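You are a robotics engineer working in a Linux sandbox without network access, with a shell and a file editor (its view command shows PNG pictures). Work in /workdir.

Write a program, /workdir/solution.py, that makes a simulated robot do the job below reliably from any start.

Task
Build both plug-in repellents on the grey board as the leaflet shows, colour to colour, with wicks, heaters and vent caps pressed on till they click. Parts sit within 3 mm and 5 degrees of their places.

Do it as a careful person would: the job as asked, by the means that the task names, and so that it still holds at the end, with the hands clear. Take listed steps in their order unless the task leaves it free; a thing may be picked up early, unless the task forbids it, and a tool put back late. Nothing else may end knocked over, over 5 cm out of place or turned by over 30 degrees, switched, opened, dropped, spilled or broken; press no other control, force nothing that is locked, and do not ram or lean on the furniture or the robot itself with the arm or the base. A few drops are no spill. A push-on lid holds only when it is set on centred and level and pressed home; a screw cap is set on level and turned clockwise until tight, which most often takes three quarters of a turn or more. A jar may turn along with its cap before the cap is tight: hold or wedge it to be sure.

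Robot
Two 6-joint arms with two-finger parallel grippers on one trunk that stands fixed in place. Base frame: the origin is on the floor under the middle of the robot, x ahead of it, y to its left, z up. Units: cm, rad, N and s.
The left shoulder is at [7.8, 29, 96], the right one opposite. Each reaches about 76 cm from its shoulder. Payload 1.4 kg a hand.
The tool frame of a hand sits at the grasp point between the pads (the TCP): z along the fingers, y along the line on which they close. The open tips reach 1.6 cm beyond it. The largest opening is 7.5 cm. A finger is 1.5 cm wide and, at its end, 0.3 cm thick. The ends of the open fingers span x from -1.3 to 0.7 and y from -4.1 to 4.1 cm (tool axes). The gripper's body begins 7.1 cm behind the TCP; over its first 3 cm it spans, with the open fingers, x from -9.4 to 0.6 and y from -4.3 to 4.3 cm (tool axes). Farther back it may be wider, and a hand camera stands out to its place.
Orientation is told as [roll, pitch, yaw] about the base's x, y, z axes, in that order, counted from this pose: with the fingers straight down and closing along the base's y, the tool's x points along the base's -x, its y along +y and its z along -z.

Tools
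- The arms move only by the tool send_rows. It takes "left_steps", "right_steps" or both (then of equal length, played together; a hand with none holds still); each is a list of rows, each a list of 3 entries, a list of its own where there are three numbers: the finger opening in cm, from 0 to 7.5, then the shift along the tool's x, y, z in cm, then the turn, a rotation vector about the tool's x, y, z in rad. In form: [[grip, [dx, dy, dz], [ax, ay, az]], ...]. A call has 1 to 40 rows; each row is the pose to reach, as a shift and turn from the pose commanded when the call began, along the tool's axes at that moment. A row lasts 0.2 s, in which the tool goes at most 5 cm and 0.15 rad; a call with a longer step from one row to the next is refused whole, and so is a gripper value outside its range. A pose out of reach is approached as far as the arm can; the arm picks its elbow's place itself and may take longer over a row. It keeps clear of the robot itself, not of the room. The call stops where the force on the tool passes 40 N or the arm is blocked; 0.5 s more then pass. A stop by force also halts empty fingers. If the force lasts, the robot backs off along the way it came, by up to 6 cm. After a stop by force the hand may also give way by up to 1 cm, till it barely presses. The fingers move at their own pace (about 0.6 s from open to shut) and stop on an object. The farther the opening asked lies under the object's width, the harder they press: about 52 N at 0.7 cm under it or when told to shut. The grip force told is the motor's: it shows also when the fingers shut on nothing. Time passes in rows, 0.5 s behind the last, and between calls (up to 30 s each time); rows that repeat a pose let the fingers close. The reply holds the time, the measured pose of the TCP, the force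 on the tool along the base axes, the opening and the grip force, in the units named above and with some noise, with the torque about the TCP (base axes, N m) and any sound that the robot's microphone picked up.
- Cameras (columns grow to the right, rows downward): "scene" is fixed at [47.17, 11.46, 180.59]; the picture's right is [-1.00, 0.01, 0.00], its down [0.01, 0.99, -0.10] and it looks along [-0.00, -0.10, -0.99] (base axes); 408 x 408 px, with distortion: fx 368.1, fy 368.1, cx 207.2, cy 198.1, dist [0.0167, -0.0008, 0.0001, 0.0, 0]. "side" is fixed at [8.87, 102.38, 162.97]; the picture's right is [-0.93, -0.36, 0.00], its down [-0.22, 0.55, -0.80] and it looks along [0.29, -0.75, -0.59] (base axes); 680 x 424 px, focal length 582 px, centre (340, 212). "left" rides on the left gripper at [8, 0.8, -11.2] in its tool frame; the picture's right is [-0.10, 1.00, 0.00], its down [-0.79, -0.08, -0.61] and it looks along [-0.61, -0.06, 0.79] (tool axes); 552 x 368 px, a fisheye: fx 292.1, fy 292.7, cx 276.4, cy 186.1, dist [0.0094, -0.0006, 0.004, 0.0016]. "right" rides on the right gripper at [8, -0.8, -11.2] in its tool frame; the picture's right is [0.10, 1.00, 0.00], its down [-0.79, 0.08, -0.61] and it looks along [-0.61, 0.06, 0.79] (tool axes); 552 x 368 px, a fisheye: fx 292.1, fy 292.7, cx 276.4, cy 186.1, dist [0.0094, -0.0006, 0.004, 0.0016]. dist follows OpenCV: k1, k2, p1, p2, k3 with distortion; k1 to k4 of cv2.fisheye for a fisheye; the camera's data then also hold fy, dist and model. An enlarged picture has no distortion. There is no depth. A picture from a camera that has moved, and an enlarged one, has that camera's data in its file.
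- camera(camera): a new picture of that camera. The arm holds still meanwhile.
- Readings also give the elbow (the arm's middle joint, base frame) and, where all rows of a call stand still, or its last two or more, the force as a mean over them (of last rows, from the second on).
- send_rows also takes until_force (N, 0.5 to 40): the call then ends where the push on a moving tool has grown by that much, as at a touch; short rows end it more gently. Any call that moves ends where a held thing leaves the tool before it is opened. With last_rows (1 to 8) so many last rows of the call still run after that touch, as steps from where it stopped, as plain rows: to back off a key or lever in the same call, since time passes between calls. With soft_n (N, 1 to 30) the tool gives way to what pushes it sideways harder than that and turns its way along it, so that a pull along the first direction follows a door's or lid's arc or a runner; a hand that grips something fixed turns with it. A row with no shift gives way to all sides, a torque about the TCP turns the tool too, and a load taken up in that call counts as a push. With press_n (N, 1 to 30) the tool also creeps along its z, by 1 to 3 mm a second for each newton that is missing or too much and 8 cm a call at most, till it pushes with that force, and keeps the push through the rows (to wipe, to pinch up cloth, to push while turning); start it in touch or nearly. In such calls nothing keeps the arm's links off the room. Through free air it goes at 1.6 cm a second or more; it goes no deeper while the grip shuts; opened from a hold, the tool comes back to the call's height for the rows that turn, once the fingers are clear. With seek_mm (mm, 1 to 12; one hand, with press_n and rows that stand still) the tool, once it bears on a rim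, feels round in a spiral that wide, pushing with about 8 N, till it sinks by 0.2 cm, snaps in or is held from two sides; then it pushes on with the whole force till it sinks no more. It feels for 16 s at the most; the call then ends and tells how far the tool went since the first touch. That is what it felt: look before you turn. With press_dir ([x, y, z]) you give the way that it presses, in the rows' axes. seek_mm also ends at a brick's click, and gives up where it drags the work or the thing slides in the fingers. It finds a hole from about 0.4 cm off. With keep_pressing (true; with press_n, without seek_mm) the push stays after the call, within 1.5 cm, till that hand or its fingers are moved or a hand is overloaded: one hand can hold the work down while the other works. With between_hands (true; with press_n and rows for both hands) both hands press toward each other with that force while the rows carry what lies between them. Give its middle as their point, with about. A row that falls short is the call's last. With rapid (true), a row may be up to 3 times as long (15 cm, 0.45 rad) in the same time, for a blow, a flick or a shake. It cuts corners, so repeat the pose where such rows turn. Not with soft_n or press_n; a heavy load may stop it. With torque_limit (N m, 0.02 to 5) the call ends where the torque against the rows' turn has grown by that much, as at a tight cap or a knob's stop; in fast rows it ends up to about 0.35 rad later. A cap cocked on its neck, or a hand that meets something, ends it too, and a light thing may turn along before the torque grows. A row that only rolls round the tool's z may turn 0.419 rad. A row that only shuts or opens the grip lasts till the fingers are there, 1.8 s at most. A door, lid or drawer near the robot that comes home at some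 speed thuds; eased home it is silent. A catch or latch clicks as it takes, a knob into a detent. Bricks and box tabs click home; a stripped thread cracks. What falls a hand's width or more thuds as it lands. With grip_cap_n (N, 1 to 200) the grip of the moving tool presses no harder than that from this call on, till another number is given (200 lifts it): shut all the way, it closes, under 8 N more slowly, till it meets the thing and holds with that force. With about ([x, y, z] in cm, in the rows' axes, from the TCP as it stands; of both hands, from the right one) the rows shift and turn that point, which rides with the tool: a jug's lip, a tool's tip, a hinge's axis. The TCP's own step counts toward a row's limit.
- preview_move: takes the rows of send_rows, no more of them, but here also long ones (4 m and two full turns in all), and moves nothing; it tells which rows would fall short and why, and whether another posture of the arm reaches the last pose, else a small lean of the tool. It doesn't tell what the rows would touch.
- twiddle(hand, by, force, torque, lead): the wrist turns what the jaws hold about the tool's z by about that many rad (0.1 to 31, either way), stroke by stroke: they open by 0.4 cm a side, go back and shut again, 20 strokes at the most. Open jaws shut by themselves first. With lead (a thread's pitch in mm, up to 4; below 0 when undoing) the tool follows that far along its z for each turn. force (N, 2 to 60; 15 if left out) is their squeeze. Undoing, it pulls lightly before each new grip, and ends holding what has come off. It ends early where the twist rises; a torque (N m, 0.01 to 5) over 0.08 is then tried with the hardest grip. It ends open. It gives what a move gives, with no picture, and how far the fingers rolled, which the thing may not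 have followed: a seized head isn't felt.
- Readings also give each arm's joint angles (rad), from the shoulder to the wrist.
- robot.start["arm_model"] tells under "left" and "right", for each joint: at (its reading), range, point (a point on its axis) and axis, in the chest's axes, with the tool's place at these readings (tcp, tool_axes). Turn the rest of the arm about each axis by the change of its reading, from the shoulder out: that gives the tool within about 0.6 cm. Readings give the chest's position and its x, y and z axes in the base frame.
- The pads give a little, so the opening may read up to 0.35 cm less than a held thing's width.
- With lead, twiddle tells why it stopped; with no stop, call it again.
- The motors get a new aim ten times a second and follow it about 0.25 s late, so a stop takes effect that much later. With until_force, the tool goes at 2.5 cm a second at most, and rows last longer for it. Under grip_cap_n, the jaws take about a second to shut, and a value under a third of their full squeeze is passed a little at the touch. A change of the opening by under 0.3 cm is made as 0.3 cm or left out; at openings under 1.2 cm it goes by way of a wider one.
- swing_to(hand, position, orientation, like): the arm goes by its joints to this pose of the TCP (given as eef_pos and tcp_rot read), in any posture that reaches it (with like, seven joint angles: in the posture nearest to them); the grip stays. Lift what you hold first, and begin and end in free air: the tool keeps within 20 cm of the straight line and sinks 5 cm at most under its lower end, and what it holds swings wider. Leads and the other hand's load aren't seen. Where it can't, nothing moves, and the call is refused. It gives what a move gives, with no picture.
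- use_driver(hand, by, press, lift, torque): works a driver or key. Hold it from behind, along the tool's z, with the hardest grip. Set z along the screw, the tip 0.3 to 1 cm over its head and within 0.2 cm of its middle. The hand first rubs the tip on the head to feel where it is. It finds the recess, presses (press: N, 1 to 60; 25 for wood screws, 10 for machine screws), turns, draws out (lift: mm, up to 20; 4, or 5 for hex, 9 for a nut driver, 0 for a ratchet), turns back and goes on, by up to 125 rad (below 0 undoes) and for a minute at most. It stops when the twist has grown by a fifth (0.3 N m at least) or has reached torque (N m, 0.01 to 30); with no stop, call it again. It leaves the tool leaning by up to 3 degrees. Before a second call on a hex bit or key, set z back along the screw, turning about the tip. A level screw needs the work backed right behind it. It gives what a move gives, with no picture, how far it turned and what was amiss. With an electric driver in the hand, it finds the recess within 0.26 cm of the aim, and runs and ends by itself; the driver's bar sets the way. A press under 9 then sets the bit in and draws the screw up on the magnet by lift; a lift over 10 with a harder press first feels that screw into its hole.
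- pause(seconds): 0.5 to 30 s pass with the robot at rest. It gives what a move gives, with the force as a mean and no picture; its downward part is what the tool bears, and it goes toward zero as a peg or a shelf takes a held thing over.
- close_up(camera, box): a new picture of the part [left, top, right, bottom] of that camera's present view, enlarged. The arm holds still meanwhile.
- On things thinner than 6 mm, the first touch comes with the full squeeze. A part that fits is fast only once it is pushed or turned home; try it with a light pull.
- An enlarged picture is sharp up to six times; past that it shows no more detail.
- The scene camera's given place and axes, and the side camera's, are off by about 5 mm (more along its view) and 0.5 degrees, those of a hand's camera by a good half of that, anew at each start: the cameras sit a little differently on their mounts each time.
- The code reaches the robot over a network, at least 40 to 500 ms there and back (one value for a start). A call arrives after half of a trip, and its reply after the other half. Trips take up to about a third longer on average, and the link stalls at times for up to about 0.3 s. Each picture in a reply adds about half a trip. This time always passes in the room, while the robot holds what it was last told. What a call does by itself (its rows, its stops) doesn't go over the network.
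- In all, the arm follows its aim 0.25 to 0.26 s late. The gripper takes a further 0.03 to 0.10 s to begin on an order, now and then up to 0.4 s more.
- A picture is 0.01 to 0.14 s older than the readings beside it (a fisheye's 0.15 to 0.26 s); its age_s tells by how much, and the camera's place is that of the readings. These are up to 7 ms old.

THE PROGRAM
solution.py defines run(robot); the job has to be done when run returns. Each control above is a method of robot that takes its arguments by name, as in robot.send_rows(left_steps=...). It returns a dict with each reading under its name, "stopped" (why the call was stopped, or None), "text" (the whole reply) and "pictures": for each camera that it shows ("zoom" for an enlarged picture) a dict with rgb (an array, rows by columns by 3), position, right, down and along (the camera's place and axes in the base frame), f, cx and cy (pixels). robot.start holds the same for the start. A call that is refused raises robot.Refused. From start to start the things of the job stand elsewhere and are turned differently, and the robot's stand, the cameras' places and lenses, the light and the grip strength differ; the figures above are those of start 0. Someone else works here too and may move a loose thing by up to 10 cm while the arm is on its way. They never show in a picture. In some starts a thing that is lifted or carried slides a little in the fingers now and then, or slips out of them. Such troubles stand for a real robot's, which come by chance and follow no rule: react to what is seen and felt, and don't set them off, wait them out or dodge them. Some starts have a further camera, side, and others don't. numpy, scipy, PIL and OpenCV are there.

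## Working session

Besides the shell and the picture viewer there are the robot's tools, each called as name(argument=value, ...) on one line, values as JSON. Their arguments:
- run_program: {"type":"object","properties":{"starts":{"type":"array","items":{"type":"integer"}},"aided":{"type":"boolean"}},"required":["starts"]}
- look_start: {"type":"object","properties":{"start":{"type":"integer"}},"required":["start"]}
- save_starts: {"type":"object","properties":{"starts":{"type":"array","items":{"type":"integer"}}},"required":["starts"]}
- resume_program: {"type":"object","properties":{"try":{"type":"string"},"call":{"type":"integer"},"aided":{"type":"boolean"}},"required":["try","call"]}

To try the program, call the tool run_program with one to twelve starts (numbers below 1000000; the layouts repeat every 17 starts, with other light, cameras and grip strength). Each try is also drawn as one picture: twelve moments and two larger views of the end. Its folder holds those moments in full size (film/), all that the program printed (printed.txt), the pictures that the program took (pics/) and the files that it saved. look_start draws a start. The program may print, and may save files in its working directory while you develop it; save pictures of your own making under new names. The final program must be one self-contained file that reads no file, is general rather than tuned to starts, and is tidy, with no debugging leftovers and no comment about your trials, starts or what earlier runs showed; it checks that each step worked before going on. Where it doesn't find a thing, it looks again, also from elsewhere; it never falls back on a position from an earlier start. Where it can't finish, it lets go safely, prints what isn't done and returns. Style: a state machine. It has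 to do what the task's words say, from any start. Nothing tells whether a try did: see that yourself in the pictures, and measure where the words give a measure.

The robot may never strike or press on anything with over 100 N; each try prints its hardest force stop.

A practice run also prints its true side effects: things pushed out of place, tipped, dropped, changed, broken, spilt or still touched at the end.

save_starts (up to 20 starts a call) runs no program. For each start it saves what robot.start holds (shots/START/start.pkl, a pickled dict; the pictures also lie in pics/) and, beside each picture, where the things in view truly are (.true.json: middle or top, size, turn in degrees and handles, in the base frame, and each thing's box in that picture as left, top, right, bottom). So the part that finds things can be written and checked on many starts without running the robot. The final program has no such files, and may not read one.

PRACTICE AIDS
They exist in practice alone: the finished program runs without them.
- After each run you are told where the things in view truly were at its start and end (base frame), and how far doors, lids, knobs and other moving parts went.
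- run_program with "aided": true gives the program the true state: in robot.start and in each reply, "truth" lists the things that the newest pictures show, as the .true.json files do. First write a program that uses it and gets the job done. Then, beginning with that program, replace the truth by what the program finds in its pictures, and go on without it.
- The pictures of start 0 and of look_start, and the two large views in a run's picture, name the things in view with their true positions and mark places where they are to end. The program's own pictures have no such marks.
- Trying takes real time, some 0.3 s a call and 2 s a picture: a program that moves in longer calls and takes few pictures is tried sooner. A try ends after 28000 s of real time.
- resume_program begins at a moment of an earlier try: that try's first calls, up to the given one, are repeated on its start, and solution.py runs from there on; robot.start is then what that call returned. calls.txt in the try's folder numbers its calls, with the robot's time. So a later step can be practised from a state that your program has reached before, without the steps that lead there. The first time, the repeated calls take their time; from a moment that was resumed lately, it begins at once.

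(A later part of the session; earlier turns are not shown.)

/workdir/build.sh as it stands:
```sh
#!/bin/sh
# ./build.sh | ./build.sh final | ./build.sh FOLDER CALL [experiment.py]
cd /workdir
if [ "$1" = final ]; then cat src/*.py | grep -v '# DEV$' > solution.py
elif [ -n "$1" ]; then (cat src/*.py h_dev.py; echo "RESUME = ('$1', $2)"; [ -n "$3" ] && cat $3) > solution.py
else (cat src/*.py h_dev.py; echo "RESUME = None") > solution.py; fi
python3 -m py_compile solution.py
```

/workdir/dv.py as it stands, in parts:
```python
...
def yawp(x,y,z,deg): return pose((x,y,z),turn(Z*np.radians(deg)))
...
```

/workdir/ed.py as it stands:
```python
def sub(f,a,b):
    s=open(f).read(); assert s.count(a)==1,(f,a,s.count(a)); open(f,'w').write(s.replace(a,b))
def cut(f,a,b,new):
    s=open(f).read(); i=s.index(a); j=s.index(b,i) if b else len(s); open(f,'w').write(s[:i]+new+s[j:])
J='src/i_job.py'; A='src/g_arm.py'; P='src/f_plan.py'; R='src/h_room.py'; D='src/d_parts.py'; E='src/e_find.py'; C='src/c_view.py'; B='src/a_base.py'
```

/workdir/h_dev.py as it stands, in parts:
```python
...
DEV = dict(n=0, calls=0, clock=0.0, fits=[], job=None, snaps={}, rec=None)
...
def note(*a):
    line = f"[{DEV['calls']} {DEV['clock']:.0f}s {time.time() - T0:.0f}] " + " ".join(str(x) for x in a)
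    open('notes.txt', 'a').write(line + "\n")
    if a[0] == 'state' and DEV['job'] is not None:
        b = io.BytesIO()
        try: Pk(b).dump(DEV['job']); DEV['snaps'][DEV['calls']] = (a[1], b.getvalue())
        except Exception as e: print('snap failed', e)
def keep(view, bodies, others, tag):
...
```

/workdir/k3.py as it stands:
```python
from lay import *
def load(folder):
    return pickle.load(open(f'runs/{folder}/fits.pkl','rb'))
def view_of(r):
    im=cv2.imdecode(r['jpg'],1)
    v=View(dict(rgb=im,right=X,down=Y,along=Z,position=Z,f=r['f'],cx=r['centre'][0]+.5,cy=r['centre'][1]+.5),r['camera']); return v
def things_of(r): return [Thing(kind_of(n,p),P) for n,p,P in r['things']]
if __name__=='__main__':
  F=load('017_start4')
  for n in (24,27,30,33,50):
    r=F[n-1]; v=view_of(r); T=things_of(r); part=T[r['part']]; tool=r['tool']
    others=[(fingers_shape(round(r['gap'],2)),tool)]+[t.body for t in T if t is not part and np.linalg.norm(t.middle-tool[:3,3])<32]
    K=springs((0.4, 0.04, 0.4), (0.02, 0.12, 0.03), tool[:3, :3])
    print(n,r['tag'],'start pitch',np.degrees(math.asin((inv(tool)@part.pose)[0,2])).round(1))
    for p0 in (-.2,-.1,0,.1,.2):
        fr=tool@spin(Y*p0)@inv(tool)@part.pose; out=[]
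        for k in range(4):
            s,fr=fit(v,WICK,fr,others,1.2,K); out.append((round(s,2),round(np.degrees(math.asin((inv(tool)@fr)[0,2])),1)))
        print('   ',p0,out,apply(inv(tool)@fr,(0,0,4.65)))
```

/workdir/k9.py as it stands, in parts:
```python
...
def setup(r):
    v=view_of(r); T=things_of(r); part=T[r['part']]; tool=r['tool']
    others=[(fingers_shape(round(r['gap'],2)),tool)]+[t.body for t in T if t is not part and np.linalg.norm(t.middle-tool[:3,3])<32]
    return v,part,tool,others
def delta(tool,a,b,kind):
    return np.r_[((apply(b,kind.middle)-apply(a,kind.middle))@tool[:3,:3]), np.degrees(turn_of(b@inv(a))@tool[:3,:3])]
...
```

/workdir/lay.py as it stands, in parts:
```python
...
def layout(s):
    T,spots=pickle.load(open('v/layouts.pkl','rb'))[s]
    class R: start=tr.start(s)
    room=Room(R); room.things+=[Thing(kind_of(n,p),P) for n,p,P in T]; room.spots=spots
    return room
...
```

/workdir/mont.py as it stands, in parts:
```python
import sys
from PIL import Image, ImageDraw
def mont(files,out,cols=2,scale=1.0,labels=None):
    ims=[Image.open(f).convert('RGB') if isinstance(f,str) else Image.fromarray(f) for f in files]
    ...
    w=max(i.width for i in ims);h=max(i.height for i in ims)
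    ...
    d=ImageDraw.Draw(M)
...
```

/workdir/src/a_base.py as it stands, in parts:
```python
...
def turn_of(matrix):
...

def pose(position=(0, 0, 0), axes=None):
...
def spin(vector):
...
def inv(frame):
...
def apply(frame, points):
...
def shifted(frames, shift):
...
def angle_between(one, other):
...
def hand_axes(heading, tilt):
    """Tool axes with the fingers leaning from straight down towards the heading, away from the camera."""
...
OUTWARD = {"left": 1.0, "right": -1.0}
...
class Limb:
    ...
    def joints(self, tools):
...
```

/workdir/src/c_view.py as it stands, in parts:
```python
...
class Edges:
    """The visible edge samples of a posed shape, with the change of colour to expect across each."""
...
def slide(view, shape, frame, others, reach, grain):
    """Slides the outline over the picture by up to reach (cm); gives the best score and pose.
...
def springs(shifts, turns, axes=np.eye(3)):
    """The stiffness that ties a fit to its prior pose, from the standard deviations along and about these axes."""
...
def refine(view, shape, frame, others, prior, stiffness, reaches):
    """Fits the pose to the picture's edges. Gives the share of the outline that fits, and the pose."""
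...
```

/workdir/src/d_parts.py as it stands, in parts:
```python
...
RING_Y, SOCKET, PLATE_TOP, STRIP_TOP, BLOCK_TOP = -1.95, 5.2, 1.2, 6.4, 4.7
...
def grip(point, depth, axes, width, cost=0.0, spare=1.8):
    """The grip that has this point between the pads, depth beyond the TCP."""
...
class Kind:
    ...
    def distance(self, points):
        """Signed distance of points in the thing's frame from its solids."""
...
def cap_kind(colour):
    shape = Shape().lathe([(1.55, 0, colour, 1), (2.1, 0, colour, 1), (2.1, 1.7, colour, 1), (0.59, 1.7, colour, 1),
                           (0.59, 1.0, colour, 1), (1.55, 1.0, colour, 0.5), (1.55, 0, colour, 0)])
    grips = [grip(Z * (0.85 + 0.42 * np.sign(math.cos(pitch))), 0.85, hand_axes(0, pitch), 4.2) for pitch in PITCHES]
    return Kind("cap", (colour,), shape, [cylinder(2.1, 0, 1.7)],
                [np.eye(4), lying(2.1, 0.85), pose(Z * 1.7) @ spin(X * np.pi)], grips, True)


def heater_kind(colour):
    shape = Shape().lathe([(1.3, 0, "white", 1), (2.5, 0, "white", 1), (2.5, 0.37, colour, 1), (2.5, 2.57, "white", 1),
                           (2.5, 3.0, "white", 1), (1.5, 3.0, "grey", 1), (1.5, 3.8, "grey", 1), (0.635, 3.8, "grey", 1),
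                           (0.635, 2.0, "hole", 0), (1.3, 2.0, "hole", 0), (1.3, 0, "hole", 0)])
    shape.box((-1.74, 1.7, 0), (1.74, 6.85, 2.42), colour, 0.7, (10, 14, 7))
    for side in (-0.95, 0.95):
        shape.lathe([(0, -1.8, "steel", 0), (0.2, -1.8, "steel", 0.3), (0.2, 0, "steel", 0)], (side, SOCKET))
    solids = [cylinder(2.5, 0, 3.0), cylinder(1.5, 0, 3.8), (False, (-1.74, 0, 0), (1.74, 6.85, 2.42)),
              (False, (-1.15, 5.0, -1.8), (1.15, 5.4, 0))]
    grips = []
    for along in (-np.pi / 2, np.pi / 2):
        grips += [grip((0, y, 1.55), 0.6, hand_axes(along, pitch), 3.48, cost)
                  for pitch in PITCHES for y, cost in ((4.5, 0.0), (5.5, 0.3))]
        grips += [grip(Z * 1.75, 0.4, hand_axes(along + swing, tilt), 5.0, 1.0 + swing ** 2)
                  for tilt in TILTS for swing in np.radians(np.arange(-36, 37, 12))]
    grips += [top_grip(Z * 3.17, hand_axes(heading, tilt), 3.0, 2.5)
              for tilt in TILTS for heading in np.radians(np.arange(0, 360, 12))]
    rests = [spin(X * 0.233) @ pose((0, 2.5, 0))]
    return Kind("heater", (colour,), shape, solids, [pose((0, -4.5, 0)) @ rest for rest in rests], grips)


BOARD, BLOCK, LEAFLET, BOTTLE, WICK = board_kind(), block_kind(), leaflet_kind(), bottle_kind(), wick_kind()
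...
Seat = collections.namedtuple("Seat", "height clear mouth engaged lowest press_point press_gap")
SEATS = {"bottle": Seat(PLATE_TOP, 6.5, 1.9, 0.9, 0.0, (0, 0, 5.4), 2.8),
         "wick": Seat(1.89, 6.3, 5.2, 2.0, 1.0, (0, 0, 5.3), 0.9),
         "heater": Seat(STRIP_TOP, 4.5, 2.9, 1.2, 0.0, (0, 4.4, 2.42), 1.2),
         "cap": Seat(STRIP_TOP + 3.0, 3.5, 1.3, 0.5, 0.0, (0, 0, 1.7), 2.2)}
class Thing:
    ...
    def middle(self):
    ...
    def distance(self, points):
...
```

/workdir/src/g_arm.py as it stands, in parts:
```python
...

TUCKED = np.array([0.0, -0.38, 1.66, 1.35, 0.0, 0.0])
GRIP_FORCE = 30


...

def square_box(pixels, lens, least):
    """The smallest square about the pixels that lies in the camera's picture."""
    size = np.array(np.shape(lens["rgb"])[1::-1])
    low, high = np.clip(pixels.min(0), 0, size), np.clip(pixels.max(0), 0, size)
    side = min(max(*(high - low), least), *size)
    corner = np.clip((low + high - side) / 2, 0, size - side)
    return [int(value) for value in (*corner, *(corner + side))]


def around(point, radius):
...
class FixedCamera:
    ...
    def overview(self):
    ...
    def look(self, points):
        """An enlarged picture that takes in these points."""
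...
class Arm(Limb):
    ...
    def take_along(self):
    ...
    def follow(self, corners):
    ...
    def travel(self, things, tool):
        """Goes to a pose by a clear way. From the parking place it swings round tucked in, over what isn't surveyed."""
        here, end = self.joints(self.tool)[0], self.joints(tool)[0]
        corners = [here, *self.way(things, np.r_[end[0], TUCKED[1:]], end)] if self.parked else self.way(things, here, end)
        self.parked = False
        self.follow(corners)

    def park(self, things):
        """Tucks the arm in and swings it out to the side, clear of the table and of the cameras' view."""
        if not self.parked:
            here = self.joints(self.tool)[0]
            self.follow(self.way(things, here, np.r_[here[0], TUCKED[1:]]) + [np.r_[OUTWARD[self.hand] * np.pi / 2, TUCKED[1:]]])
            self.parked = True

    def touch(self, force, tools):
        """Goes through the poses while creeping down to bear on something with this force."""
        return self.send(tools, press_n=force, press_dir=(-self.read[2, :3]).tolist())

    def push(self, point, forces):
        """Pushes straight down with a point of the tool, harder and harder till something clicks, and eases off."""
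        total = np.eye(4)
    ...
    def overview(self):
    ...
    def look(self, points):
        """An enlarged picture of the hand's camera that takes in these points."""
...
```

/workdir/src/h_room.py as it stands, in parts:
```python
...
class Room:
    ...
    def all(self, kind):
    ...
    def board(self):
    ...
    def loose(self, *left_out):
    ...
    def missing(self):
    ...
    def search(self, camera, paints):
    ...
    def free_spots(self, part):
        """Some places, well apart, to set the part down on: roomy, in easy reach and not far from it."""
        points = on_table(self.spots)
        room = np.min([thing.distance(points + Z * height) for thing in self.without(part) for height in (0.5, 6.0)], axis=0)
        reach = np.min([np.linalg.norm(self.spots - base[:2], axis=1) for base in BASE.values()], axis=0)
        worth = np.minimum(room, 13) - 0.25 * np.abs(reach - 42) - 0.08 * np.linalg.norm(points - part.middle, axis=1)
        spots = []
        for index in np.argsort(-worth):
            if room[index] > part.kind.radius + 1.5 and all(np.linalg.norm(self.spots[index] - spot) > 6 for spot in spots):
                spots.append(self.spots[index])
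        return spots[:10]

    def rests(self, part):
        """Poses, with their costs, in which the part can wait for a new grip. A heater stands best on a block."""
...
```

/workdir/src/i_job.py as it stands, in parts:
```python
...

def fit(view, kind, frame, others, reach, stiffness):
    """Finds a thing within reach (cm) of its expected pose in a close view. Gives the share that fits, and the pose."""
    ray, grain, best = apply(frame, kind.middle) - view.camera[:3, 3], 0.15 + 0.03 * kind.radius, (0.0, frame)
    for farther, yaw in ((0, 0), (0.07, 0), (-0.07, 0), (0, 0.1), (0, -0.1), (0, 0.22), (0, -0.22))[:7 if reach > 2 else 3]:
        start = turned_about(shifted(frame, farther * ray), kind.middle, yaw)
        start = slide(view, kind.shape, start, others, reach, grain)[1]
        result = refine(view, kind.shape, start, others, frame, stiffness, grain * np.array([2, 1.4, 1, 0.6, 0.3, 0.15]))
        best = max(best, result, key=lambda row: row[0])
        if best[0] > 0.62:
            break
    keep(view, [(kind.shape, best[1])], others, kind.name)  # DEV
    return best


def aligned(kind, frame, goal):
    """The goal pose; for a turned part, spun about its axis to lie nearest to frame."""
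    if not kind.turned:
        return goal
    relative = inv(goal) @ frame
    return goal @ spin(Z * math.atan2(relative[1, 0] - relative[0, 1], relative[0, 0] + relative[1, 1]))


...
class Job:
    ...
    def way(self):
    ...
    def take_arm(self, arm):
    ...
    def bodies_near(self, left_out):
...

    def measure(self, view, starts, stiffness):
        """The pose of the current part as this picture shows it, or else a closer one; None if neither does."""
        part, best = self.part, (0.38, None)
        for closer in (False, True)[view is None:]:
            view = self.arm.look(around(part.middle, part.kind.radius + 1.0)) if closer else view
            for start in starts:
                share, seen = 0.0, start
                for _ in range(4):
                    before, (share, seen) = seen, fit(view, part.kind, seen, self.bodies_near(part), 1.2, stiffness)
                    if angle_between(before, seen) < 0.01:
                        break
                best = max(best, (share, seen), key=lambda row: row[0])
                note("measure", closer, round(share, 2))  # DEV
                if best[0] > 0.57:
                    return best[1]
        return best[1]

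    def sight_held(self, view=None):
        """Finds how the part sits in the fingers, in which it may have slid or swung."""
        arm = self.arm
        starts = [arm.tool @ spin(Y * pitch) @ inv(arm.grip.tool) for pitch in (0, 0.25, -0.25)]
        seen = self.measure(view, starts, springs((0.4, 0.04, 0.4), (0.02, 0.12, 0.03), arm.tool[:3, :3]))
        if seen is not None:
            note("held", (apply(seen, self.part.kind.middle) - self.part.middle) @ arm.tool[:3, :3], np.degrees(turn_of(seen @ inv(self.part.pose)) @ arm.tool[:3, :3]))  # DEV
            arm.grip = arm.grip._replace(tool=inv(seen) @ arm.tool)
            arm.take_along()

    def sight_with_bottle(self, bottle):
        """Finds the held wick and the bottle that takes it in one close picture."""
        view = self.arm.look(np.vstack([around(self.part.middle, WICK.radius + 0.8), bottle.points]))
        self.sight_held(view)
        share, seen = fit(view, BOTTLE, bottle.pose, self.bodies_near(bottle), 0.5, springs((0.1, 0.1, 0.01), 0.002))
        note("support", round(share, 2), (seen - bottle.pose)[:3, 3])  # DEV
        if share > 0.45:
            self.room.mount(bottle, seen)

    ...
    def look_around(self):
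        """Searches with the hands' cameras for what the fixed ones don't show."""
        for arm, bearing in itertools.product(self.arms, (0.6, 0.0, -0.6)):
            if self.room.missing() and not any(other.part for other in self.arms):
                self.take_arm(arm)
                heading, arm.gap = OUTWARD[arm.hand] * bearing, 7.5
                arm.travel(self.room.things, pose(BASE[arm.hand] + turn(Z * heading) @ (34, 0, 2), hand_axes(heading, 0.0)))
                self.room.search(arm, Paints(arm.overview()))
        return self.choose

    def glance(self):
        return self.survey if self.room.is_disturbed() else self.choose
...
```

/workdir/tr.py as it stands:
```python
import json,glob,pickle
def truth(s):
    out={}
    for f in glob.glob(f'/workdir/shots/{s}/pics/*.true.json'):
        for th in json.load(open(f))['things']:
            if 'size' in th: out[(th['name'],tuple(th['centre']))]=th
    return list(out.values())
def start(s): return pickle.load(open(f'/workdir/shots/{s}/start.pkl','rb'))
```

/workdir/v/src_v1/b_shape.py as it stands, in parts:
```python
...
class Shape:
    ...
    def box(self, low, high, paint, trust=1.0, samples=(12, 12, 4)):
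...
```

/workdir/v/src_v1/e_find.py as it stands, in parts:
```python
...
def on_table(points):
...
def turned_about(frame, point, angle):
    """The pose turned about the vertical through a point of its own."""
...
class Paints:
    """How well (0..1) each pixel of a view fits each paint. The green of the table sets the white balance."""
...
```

View /tmp/m2.png

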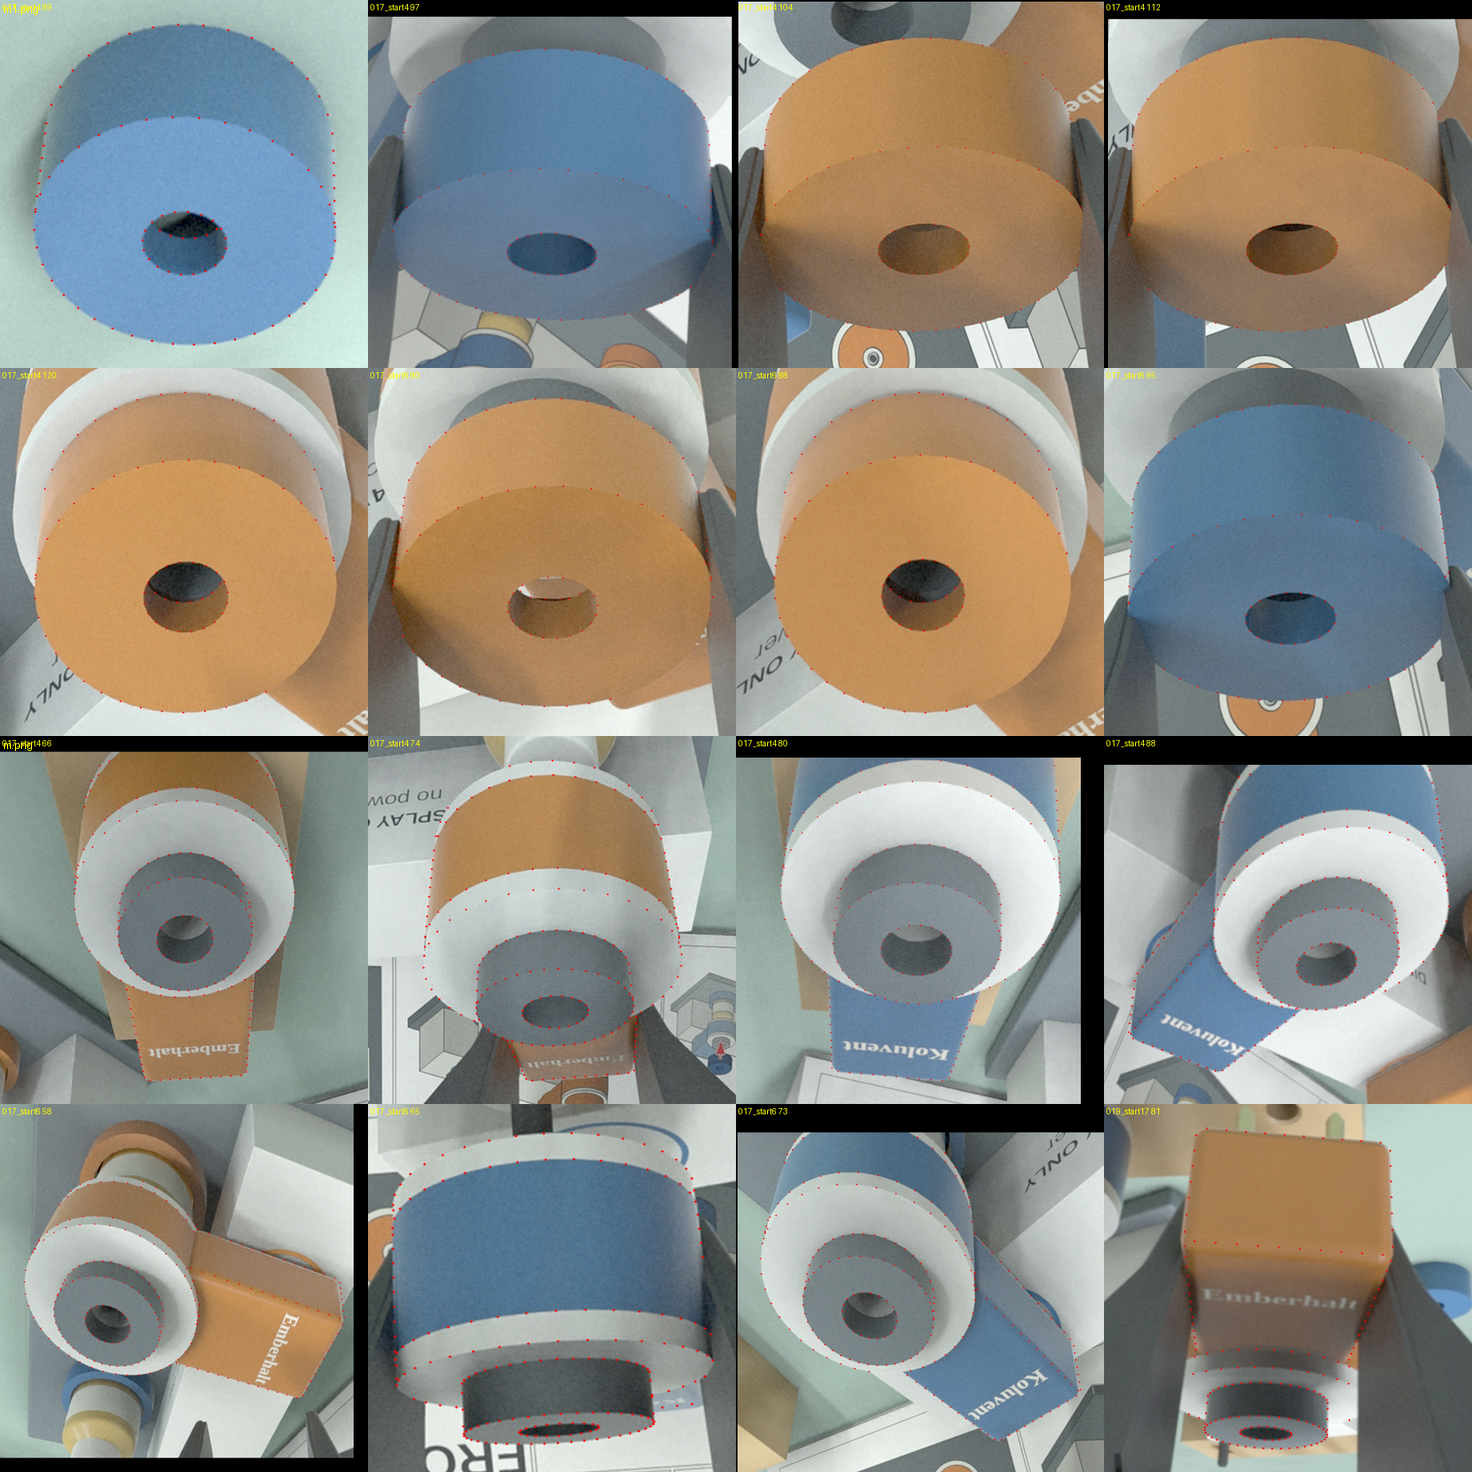

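```bash
cd /workdir && python3 - <<'EOF'
from ed import *
sub(D,'(2.5, 0.37, colour, 1), (2.5, 2.57, "white", 1)','(2.51, 0.4, colour, 1), (2.51, 2.6, "white", 1)')
sub(D,'shape.box((-1.74, 1.7, 0), (1.74, 6.85, 2.42), colour, 0.7, (10, 14, 7))','shape.box((-1.75, 1.7, 0.08), (1.75, 6.85, 2.46), colour, 0.6, (10, 14, 7))')
sub(D,'(False, (-1.74, 0, 0), (1.74, 6.85, 2.42))','(False, (-1.8, 0, 0), (1.8, 6.9, 2.5))')
sub(D,'hand_axes(along, pitch), 3.48, cost)','hand_axes(along, pitch), 3.6, cost)')
sub(D,'(0, 4.4, 2.42), 1.2)','(0, 4.4, 2.5), 1.2)')
s=open(D).read().replace('(1.55, 0, colour','(1.6, 0, colour').replace('(1.55, 1.0, colour','(1.6, 1.0, colour'); open(D,'w').write(s)
cut(J,'def fit(view','def aligned','''def fit(view, kind, frame, others, reach, stiffness):
    """Finds a thing within reach (cm) of its expected pose in a close view. Gives the share that fits, and the pose."""
    ray, grain, best = apply(frame, kind.middle) - view.camera[:3, 3], 0.15 + 0.03 * kind.radius, (0.0, frame)
    steps = grain * np.array([2, 1.4, 1, 0.6, 0.3, 0.15])
    for farther, yaw in ((0, 0), (0.07, 0), (-0.07, 0), (0, 0.1), (0, -0.1), (0, 0.22), (0, -0.22))[:7 if reach > 2 else 3]:
        start = turned_about(shifted(frame, farther * ray), kind.middle, yaw)
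        start = slide(view, kind.shape, start, others, reach, grain)[1]
        best = max(best, refine(view, kind.shape, start, others, frame, stiffness, steps), key=lambda row: row[0])
        if best[0] > 0.7:
            break
    for farther in (0.02, -0.02, 0.035, -0.035):
        if 0.35 < best[0] < 0.82:
            start = slide(view, kind.shape, shifted(best[1], farther * ray), others, 0.3, 0.06)[1]
            best = max(best, refine(view, kind.shape, start, others, frame, stiffness, steps[3:]), key=lambda row: row[0])
    keep(view, [(kind.shape, best[1])], others, kind.name)  # DEV
    return best


''')
EOF
cat > k16.py <<'EOF'
from k9 import *
C=pickle.load(open('v/held.pkl','rb'))
last=None
for fo,r in C:
    if r['tag'] not in sys.argv[1:]: continue
    v,part,tool,others=setup(r); kind=part.kind; t0=time.time()
    own=inv(tool)@part.pose
    same=last and last[0]==fo and last[1]==r['part'] and r['n']-last[2]<14 and np.linalg.norm(own[:3,3]-last[3][:3,3])<1.8 and np.linalg.norm(own[:3,2]-last[3][:3,2])<0.25
    prior=tool@last[3] if same else part.pose
    s0,f0=refine(v,kind.shape,prior,others,prior,springs(0.02,0.002),(0.06,0.04))
    K=springs((0.4, 0.1, 0.4), (0.02, 0.12, 0.03), tool[:3, :3]); res=[]
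    for p0 in (0,-.2,.2):
        fr=tool@spin(Y*p0)@inv(tool)@prior
        for k in range(4):
            b=fr; s,fr=fit(v,kind,fr,others,1.2,K)
            if angle_between(b,fr)<0.01: break
        res.append((s,delta(tool,prior,fr,kind),fr))
    n=len(Edges(v,kind.shape,prior,others))/len(Edges(v,kind.shape,prior,others[:1]))
    print(fo,r['n'],'  same' if same else 'first ',int(r['f']),f'vis {n:.2f} {time.time()-t0:.1f}s stay {s0:.2f} |',' | '.join(f'{s:.2f} x{d[0]:.2f} y{d[1]:.2f} z{d[2]:.2f} p{d[4]:.1f}' for s,d,_ in res))
    best=max(res,key=lambda x:x[0]); last=(fo,r['part'],r['n'],inv(tool)@(best[2] if best[0]>s0+0.06 else prior))
EOF
python3 k16.py bottle wick
```

```text
016_start4 3 first  975 vis 1.00 0.5s stay 0.35 | 0.87 x-0.01 y-0.00 z-0.18 p-0.5 | 0.87 x-0.01 y-0.00 z-0.18 p-0.5 | 0.87 x-0.01 y-0.00 z-0.18 p-0.5
016_start6 4 first  954 vis 1.00 0.6s stay 0.86 | 0.85 x-0.01 y0.00 z-0.07 p-0.9 | 0.85 x-0.01 y0.00 z-0.07 p-0.9 | 0.85 x-0.01 y0.00 z-0.07 p-0.9
017_start4 3 first  975 vis 1.00 0.6s stay 0.30 | 0.89 x-0.05 y-0.00 z-0.08 p-0.8 | 0.89 x-0.05 y-0.00 z-0.08 p-0.8 | 0.89 x-0.05 y-0.00 z-0.08 p-0.8
017_start4 5   same 1000 vis 1.00 0.5s stay 0.84 | 0.85 x-0.00 y0.00 z0.00 p0.0 | 0.85 x-0.00 y0.00 z0.00 p0.0 | 0.85 x-0.00 y0.00 z0.00 p0.0
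017_start4 10 first  989 vis 1.00 1.8s stay 0.31 | 0.81 x-0.12 y0.15 z0.08 p-0.7 | 0.81 x-0.12 y0.14 z0.08 p-0.7 | 0.81 x-0.12 y0.14 z0.08 p-0.7
017_start4 12   same 984 vis 1.00 0.5s stay 0.83 | 0.83 x0.00 y0.00 z0.00 p0.1 | 0.83 x0.00 y0.00 z0.00 p0.1 | 0.83 x0.00 y0.00 z0.00 p0.1
017_start4 14   same 984 vis 1.00 0.5s stay 0.85 | 0.84 x-0.00 y-0.00 z-0.01 p-0.3 | 0.84 x-0.00 y-0.00 z-0.01 p-0.3 | 0.84 x-0.00 y-0.00 z-0.01 p-0.3
017_start4 16   same 984 vis 1.00 1.1s stay 0.82 | 0.83 x-0.00 y0.00 z-0.01 p-0.3 | 0.83 x-0.00 y0.00 z-0.01 p-0.3 | 0.83 x-0.00 y-0.00 z-0.01 p-0.3
017_start4 18   same 984 vis 1.00 0.5s stay 0.84 | 0.83 x-0.01 y-0.00 z-0.01 p-0.3 | 0.83 x-0.00 y-0.00 z-0.01 p-0.3 | 0.83 x-0.00 y-0.00 z-0.01 p-0.3
017_start4 24 first  564 vis 0.91 1.4s stay 0.20 | 0.87 x0.10 y-0.02 z0.21 p-11.2 | 0.87 x0.10 y-0.02 z0.21 p-11.2 | 0.87 x0.10 y-0.02 z0.21 p-11.2
017_start4 27   same 569 vis 1.00 1.3s stay 0.78 | 0.78 x0.01 y0.00 z-0.01 p-0.2 | 0.78 x0.01 y0.00 z-0.02 p-0.2 | 0.78 x0.01 y0.00 z-0.02 p-0.2
017_start4 30   same 569 vis 1.00 1.6s stay 0.80 | 0.81 x0.01 y0.00 z-0.01 p-0.3 | 0.81 x0.01 y0.00 z-0.01 p-0.3 | 0.81 x0.01 y0.00 z-0.01 p-0.3
017_start4 33   same 567 vis 1.00 1.8s stay 0.76 | 0.77 x0.01 y0.00 z-0.01 p-0.3 | 0.77 x0.01 y0.00 z-0.01 p-0.4 | 0.77 x0.01 y0.00 z-0.01 p-0.4
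017_start4 50 first  1117 vis 0.95 1.6s stay 0.56 | 0.77 x0.00 y-0.00 z0.15 p-0.7 | 0.76 x0.00 y-0.00 z0.15 p-0.7 | 0.76 x0.01 y-0.00 z0.15 p-0.7
017_start4 53   same 1238 vis 0.98 1.4s stay 0.71 | 0.72 x-0.01 y-0.00 z0.01 p-0.0 | 0.72 x-0.02 y-0.00 z0.02 p-0.1 | 0.72 x-0.02 y-0.00 z0.02 p-0.1
017_start4 56   same 1259 vis 0.99 1.4s stay 0.71 | 0.71 x-0.01 y-0.00 z0.01 p-0.0 | 0.71 x-0.01 y-0.00 z0.01 p-0.0 | 0.71 x-0.00 y-0.00 z0.01 p-0.0
017_start6 4 first  954 vis 1.00 0.5s stay 0.82 | 0.84 x0.01 y0.00 z-0.09 p-0.7 | 0.84 x0.01 y0.00 z-0.09 p-0.7 | 0.84 x0.01 y0.00 z-0.09 p-0.7
017_start6 6   same 982 vis 1.00 0.6s stay 0.81 | 0.89 x0.01 y0.00 z-0.09 p-0.7 | 0.89 x0.01 y0.00 z-0.09 p-0.7 | 0.89 x0.01 y0.00 z-0.09 p-0.7
017_start6 11 first  960 vis 1.00 0.5s stay 0.77 | 0.84 x-0.07 y-0.02 z0.08 p-0.2 | 0.84 x-0.07 y-0.02 z0.08 p-0.2 | 0.85 x-0.07 y-0.02 z0.08 p-0.2
017_start6 13   same 967 vis 1.00 1.6s stay 0.82 | 0.78 x0.01 y0.00 z-0.02 p0.1 | 0.78 x0.01 y0.00 z-0.02 p0.1 | 0.79 x0.01 y0.00 z-0.02 p0.1
017_start6 15   same 975 vis 1.00 1.6s stay 0.81 | 0.81 x0.01 y0.00 z-0.02 p0.1 | 0.81 x0.01 y0.00 z-0.02 p0.1 | 0.81 x0.01 y0.00 z-0.02 p0.1
017_start6 20 first  899 vis 1.00 1.5s stay 0.31 | 0.61 x0.11 y-0.00 z-0.01 p0.4 | 0.61 x0.11 y-0.00 z-0.01 p0.4 | 0.61 x0.11 y-0.00 z-0.01 p0.4
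017_start6 24 first  581 vis 0.96 0.4s stay 0.83 | 0.84 x0.01 y-0.00 z0.01 p-0.5 | 0.84 x0.01 y-0.00 z0.01 p-0.5 | 0.84 x0.01 y-0.00 z0.01 p-0.5
017_start6 27   same 581 vis 0.96 0.9s stay 0.80 | 0.82 x0.00 y-0.00 z0.03 p-0.5 | 0.82 x0.00 y-0.00 z0.03 p-0.5 | 0.82 x0.00 y-0.00 z0.03 p-0.5
017_start6 36 first  1273 vis 1.00 1.7s stay 0.39 | 0.81 x-0.10 y-0.01 z-0.04 p0.0 | 0.81 x-0.10 y-0.01 z-0.04 p0.0 | 0.82 x-0.10 y-0.01 z-0.04 p0.0
017_start6 39   same 1277 vis 1.00 0.9s stay 0.84 | 0.85 x0.00 y0.00 z-0.01 p-0.0 | 0.85 x0.00 y0.00 z-0.01 p-0.0 | 0.83 x0.01 y0.00 z-0.01 p-0.1
017_start6 42   same 1277 vis 1.00 0.7s stay 0.82 | 0.83 x0.01 y0.00 z-0.01 p0.0 | 0.83 x0.01 y0.00 z-0.01 p0.0 | 0.83 x0.01 y0.00 z-0.01 p0.0
019_start17 3 first  302 vis 1.00 0.5s stay 0.92 | 0.91 x0.04 y0.01 z-0.10 p-0.3 | 0.92 x0.04 y0.01 z-0.10 p-0.4 | 0.91 x0.04 y0.01 z-0.10 p-0.4
019_start17 6   same 246 vis 0.82 0.5s stay 0.86 | 0.86 x0.02 y0.02 z-0.08 p-0.4 | 0.87 x0.02 y0.02 z-0.09 p-0.4 | 0.87 x0.02 y0.02 z-0.08 p-0.4
019_start17 9   same 246 vis 0.81 0.6s stay 0.87 | 0.85 x0.01 y0.01 z-0.08 p-0.5 | 0.85 x0.02 y0.02 z-0.08 p-0.5 | 0.84 x0.02 y0.02 z-0.08 p-0.5
019_start17 15 first  252 vis 1.00 0.5s stay 0.84 | 0.86 x-0.08 y0.01 z0.12 p0.4 | 0.85 x-0.09 y0.01 z0.13 p0.4 | 0.88 x-0.09 y0.01 z0.13 p0.5
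019_start17 18   same 274 vis 0.74 2.6s stay 0.78 | 0.79 x-0.13 y0.01 z0.13 p-0.9 | 0.80 x-0.15 y0.02 z0.14 p-1.0 | 0.79 x-0.14 y0.01 z0.13 p-1.0
019_start17 21   same 273 vis 0.69 1.0s stay 0.81 | 0.84 x-0.19 y-0.01 z0.14 p-2.3 | 0.85 x-0.20 y-0.01 z0.15 p-2.4 | 0.84 x-0.20 y-0.01 z0.15 p-2.4
019_start17 31 first  567 vis 0.92 2.1s stay 0.48 | 0.86 x0.06 y0.01 z0.15 p-9.7 | 0.87 x0.06 y0.01 z0.15 p-9.7 | 0.53 x0.27 y0.02 z0.20 p8.0
019_start17 36   same 569 vis 0.98 0.6s stay 0.87 | 0.86 x0.00 y0.00 z0.00 p0.1 | 0.87 x0.00 y0.00 z0.00 p0.1 | 0.86 x0.00 y0.00 z0.00 p0.1
019_start17 47 first  957 vis 1.00 0.8s stay 0.38 | 0.73 x0.14 y0.01 z-0.03 p-0.4 | 0.73 x0.14 y0.01 z-0.03 p-0.4 | 0.73 x0.14 y0.01 z-0.03 p-0.4
019_start17 52 first  569 vis 0.96 0.7s stay 0.25 | 0.82 x0.14 y0.04 z0.05 p-1.0 | 0.82 x0.14 y0.04 z0.05 p-1.0 | 0.83 x0.14 y0.04 z0.05 p-1.0
019_start17 56   same 581 vis 0.96 0.4s stay 0.83 | 0.83 x0.00 y0.00 z-0.01 p0.0 | 0.84 x0.00 y0.00 z-0.01 p0.0 | 0.84 x0.00 y0.00 z-0.01 p0.0
019_start17 59   same 581 vis 0.96 0.4s stay 0.84 | 0.84 x0.01 y0.00 z-0.01 p0.0 | 0.84 x0.01 y0.00 z-0.01 p0.0 | 0.83 x0.01 y0.00 z-0.01 p0.0
019_start25 3 first  266 vis 1.00 0.5s stay 0.65 | 0.92 x-0.22 y-0.00 z0.19 p-0.5 | 0.92 x-0.23 y-0.00 z0.20 p-0.4 | 0.92 x-0.23 y-0.00 z0.20 p-0.4
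019_start25 5   same 284 vis 0.69 2.4s stay 0.79 | 0.79 x-0.02 y0.00 z0.01 p-0.1 | 0.80 x-0.04 y0.01 z0.03 p-0.3 | 0.79 x-0.03 y0.01 z0.02 p-0.2
019_start25 10   same 925 vis 1.00 0.3s stay 0.88 | 0.89 x0.00 y-0.01 z0.00 p-0.1 | 0.89 x0.00 y-0.01 z0.00 p-0.1 | 0.89 x0.00 y-0.01 z0.00 p-0.1
019_start25 14 first  306 vis 0.98 0.7s stay 0.38 | 0.92 x-0.04 y0.02 z0.38 p-2.4 | 0.92 x-0.04 y0.02 z0.37 p-2.5 | 0.92 x-0.05 y0.02 z0.38 p-2.4
019_start25 23   same 1010 vis 0.98 0.5s stay 0.86 | 0.87 x0.03 y-0.01 z-0.03 p-0.1 | 0.88 x0.03 y-0.01 z-0.03 p-0.1 | 0.88 x0.03 y-0.01 z-0.03 p-0.1
019_start25 29   same 249 vis 0.84 0.7s stay 0.83 | 0.83 x-0.02 y-0.00 z0.03 p0.3 | 0.83 x-0.01 y-0.00 z0.03 p0.3 | 0.82 x-0.01 y-0.01 z0.03 p0.4
019_start25 36   same 251 vis 0.79 1.5s stay 0.81 | 0.82 x-0.01 y-0.00 z0.03 p0.5 | 0.82 x-0.02 y-0.00 z0.04 p0.4 | 0.82 x-0.02 y-0.01 z0.04 p0.5
```

```bash
cd /workdir && cat > k17.py <<'EOF'
from lay import *
for s in range(17):
    room=layout(s); pink=None
    for j in range(s,1100,17):
        if os.path.exists(f'shots/{j}'):
            for t in tr.truth(j):
                if t['name']=='leaflet' and t['centre'][1]<-40: pink=t
    main=room.all(LEAFLET)[0]
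    out=f"{s} main {main.middle.round(0)[:2]} {np.degrees(math.atan2(main.pose[1,0],main.pose[0,0])):.0f} board {room.board.middle[:2].round(0)}"
    if pink:
        P=Thing(LEAFLET,yawp(*pink['centre'][:2],74,pink['yaw'])@pose((0,-9.65,0))@LEAFLET.rests[0])
        d=[min(P.distance(on_table(np.array(room.free_spots(p)))+Z*h).min() for h in (1,15)) for p in room.loose() if p.kind not in (BOARD,BLOCK)]
        out+=f" pink {pink['centre'][:2]} {pink['yaw']} nearest spot {min(d):.0f} nearest thing {min(P.distance(t.points).min() for t in room.loose()):.0f} any spot {P.distance(on_table(room.spots)+Z).min():.0f}"
    print(out)
EOF
python3 k17.py; cat p1.py
```

```text
0 main [71.  4.] -84 board [53.  6.]
1 main [72. 17.] -90 board [54. 16.]
2 main [62.  2.] -89 board [44.  5.]
3 main [71.  9.] -88 board [52.  4.]
4 main [72.  6.] -86 board [54.  2.]
5 main [72. -2.] -86 board [46.  6.]
6 main [72. 16.] -92 board [54. 17.]
7 main [76. -1.] -92 board [57.  0.]
8 main [71. -7.] -137 board [48.  8.]
9 main [67. -2.] -92 board [48.  0.]
10 main [67. -7.] -136 board [51. 12.]
11 main [68. -5.] -135 board [50. 14.]
12 main [72.  7.] -88 board [55.  7.]
13 main [68. -5.] -133 board [54.  5.]
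14 main [72.  7.] -86 board [55.  8.]
15 main [62.  5.] -90 board [45.  4.]
16 main [78. 14.] -88 board [48. 17.]
from lay import *
ARMS=[Limb(h) for h in HANDS]
def polar(hand, tool):
    x, y, _ = tool[:3, 3] - BASE[hand]
    bank, pitch, heading = Rotation.from_matrix(tool[:3, :3] @ np.diag([-1.0, 1.0, -1.0])).as_euler("xyz")
    bearing = math.atan2(y, x)
    return np.array([bearing, math.hypot(x, y), tool[2, 3], math.remainder(heading - bearing, 2 * np.pi), -pitch, bank])
def desc(arm,T):
    p=polar(arm.hand,T); q,m=arm.joints(T); return f"r{p[1]:.0f} h{np.degrees(p[3]):.0f} t{np.degrees(p[4]):.0f} b{np.degrees(p[5]):.0f} m{m:.2f}"
if __name__=='__main__':
  only=os.environ.get('ONLY')
  for s in [int(a) for a in sys.argv[1:]]:
    room=layout(s); board=room.all(BOARD)[0]; print('layout',s)
    for name,kinds in STEPS.items():
        done=[]
        for n in range(2):
            seats={c:board.pose@pose((SIDES[c],RING_Y,SEATS[name].height)) for c in SIDES if c not in done}
            opts=[(plan_move(room.things,ARMS,p,seats[c],room.rests(p)),p,c) for c in seats for p in room.all(kinds[c]) if p not in done]
            opts=[(m.cost if m else 1e3,m,p,c) for m,p,c in opts]
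            _,m,part,colour=min(opts,key=lambda o:1.01*o[0]+min([k for k,_,p,c in opts if p is not o[2] and c!=o[3]],default=0))
            done+=[part,colour]; seat=seats[colour]
            line=f'  {name} {colour[0]}:'; cost=m.cost if m else 99
            for k in range(4):
                t0=time.time(); m=plan_move(room.things,ARMS,part,seat,room.rests(part))
                if m is None:
                    line+=f' NONE r{min(np.linalg.norm((part.middle-b)[:2]) for b in BASE.values()):.0f}'; cost=99
                    d=plan_drag(room.things,ARMS,part,room.is_on_table)
                    if d is None: break
                    line+=f' drag c{d.cost:.1f} {desc(d.arm,d.tool)} q{d.arm.joints(d.tool)[0].round(2)} {d.shift.round(1)} {time.time()-t0:.0f}s'; part.pose=shifted(part.pose,d.shift); continue
                a,b=m.start@m.grip.tool,m.goal@m.grip.tool
                w=plan_way([t for t in room.things if t is not part],m.arm,m.arm.joints(shifted(a,Z*HOVER))[0],m.arm.joints(shifted(b,Z*(SEATS[name].clear if m.seated else HOVER)))[0],m.grip.width,apply(inv(m.grip.tool),part.kind.cloud))
                line+=f' [{m.arm.hand[0]} c{m.cost:.1f} w{m.grip.width} {desc(m.arm,a)} > {desc(m.arm,b)} way {"NONE" if w is None else len(way_through(m.arm.hand,w))}]'
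                if w is None: cost=99
                part.pose=m.goal
                if m.seated: break
            part.pose=seat
            if name!='bottle':
                h,T=plan_press(room.things,ARMS,part,m and m.arm); line+=' press '+(f'{h.hand[0]} {desc(h,T)}' if h else 'NONE')
                if not h: cost=99
            if not only or cost>float(only): print(line,flush=True)
```

```bash
cd /workdir && python3 - <<'EOF'
import tr,os,glob
for d in sorted(glob.glob('shots/*'),key=lambda p:int(p[6:])):
    j=int(d[6:])
    L=[(t['name'],t['centre'],t.get('yaw')) for t in tr.truth(j) if 'leaflet' in t['name'] or t['name'] not in ('repellent board','refill bottle','wick plug','parts block','orange heater','blue heater','orange vent cap','blue vent cap')]
    if len(L)>1 or any(l[1][1]<-35 for l in L): print(j,j%17,L)
EOF
ls shots | wc -l; python3 mont.py /tmp/m.png 3 1.0 $(for s in 8 10 11 13 3 9; do ls shots/$s/pics/*scene.png | head -1; done)
```

```text
37
```

View /tmp/m.png

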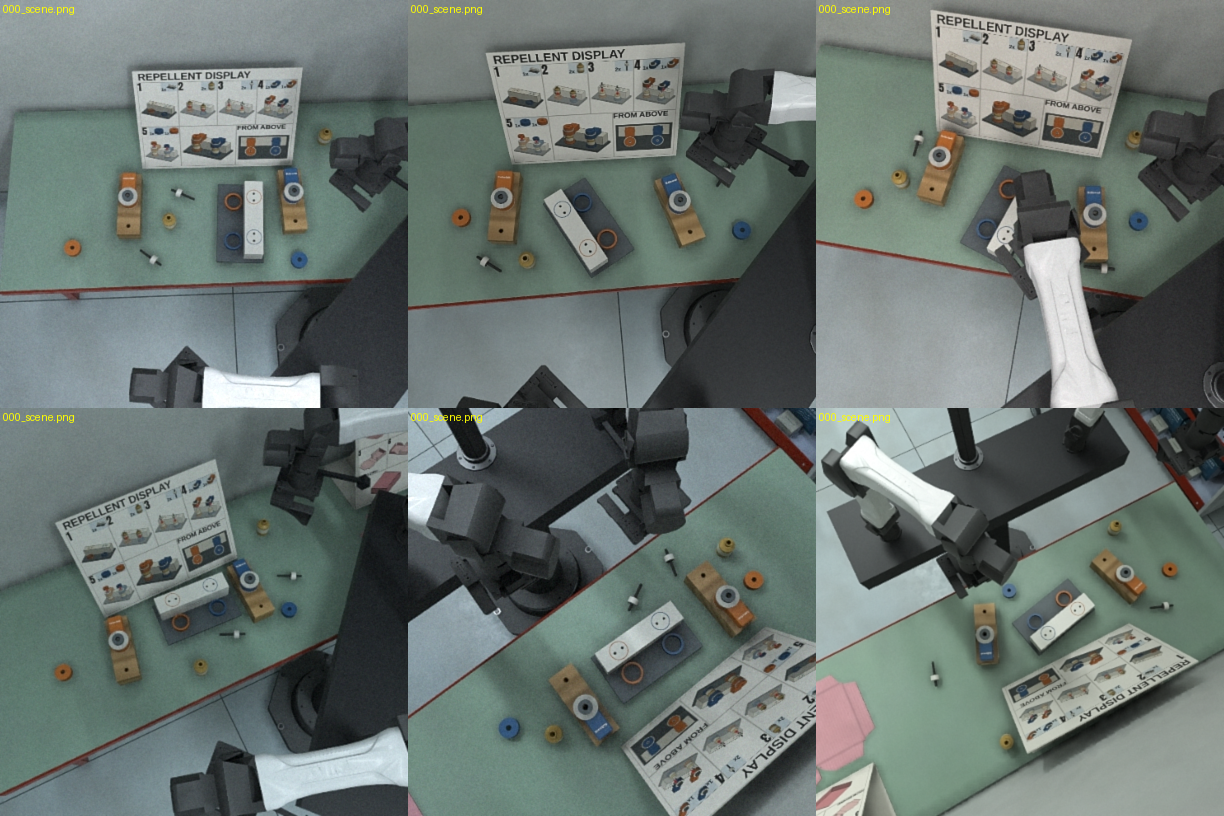

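```bash
cd /workdir && python3 - <<'EOF'
from ed import *
cut(J,'    def measure(self','    def sight_with_bottle','''    def measure(self, view, starts, stiffness):
        """The pose of the current part as this picture shows it, or else a closer one; None if neither does."""
        part, best = self.part, (0.45, None)
        for closer in (False, True)[view is None:]:
            view = self.arm.look(around(part.middle, part.kind.radius + 1.0)) if closer else view
            for start in starts:
                share, seen = 0.0, start
                for _ in range(4):
                    before, (share, seen) = seen, fit(view, part.kind, seen, self.bodies_near(part), 1.2, stiffness)
                    if angle_between(before, seen) < 0.04:
                        break
                best = max(best, (share, seen), key=lambda row: row[0])
                note("measure", closer, round(share, 2))  # DEV
                if best[0] > (0.6 if closer else 0.68):
                    return best[1]
        return best[1]

    def sight_held(self, view=None):
        """Finds how the part sits in the fingers, in which it may have slid or swung."""
        arm = self.arm
        starts = [arm.tool @ spin(Y * pitch) @ inv(arm.grip.tool) for pitch in (0, 0.22, -0.22, 0.45, -0.45)]
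        seen = self.measure(view, starts, springs((0.4, 0.1, 0.4), (0.02, 0.12, 0.03), arm.tool[:3, :3]))
        if seen is not None:
            note("held", (apply(seen, self.part.kind.middle) - self.part.middle) @ arm.tool[:3, :3], np.degrees(turn_of(seen @ inv(self.part.pose)) @ arm.tool[:3, :3]))  # DEV
            arm.grip = arm.grip._replace(tool=inv(seen) @ arm.tool)
            arm.take_along()

''')
cut(J,'        for arm, bearing in itertools.product(self.arms, (0.6','        return self.choose\n\n    def glance','''        for arm, bearing in itertools.product(self.arms, (0.3, -0.3, -0.9)):
            if self.room.missing() and not any(other.part for other in self.arms):
                self.take_arm(arm)
                arm.swing(OUTWARD[arm.hand] * bearing)
                self.room.search(arm, Paints(arm.overview()))
''')
cut(A,'    def park(self','    def touch','''    def park(self, things):
        """Tucks the arm in and swings it out to the side, clear of the table and of the cameras' view."""
        if not self.parked:
            here = self.joints(self.tool)[0]
            self.follow(self.way(things, here, tucked(here[0])) + [tucked(OUTWARD[self.hand] * np.pi / 2)])
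            self.parked = True

    def swing(self, heading):
        """Turns the tucked arm, high over everything, with the fingers wide open."""
        self.gap, self.parked = 7.5, False
        self.follow([self.joints(self.tool)[0], tucked(heading)])

''')
sub(A,'np.r_[end[0], TUCKED[1:]]','tucked(end[0])')
sub(A,'''TUCKED = np.array([0.0, -0.38, 1.66, 1.35, 0.0, 0.0])
GRIP_FORCE = 30
''','''GRIP_FORCE = 30
''')
sub(A,'def square_box','''def tucked(heading):
    return np.array([heading, -0.38, 1.66, 1.35, 0.0, 0.0])


def square_box''')
sub(R,'''        spots = []
        for index in np.argsort(-worth):''','''        worth -= np.maximum(np.linalg.norm(points - self.board.middle, axis=1) - 36, 0)
        spots = []
        for index in np.argsort(-worth):''')
sub(D,'Seat(PLATE_TOP, 6.5, 1.9, 0.9,','Seat(PLATE_TOP, 6.5, 1.9, 0.65,')
EOF
./build.sh
```

```text
(no output)
```

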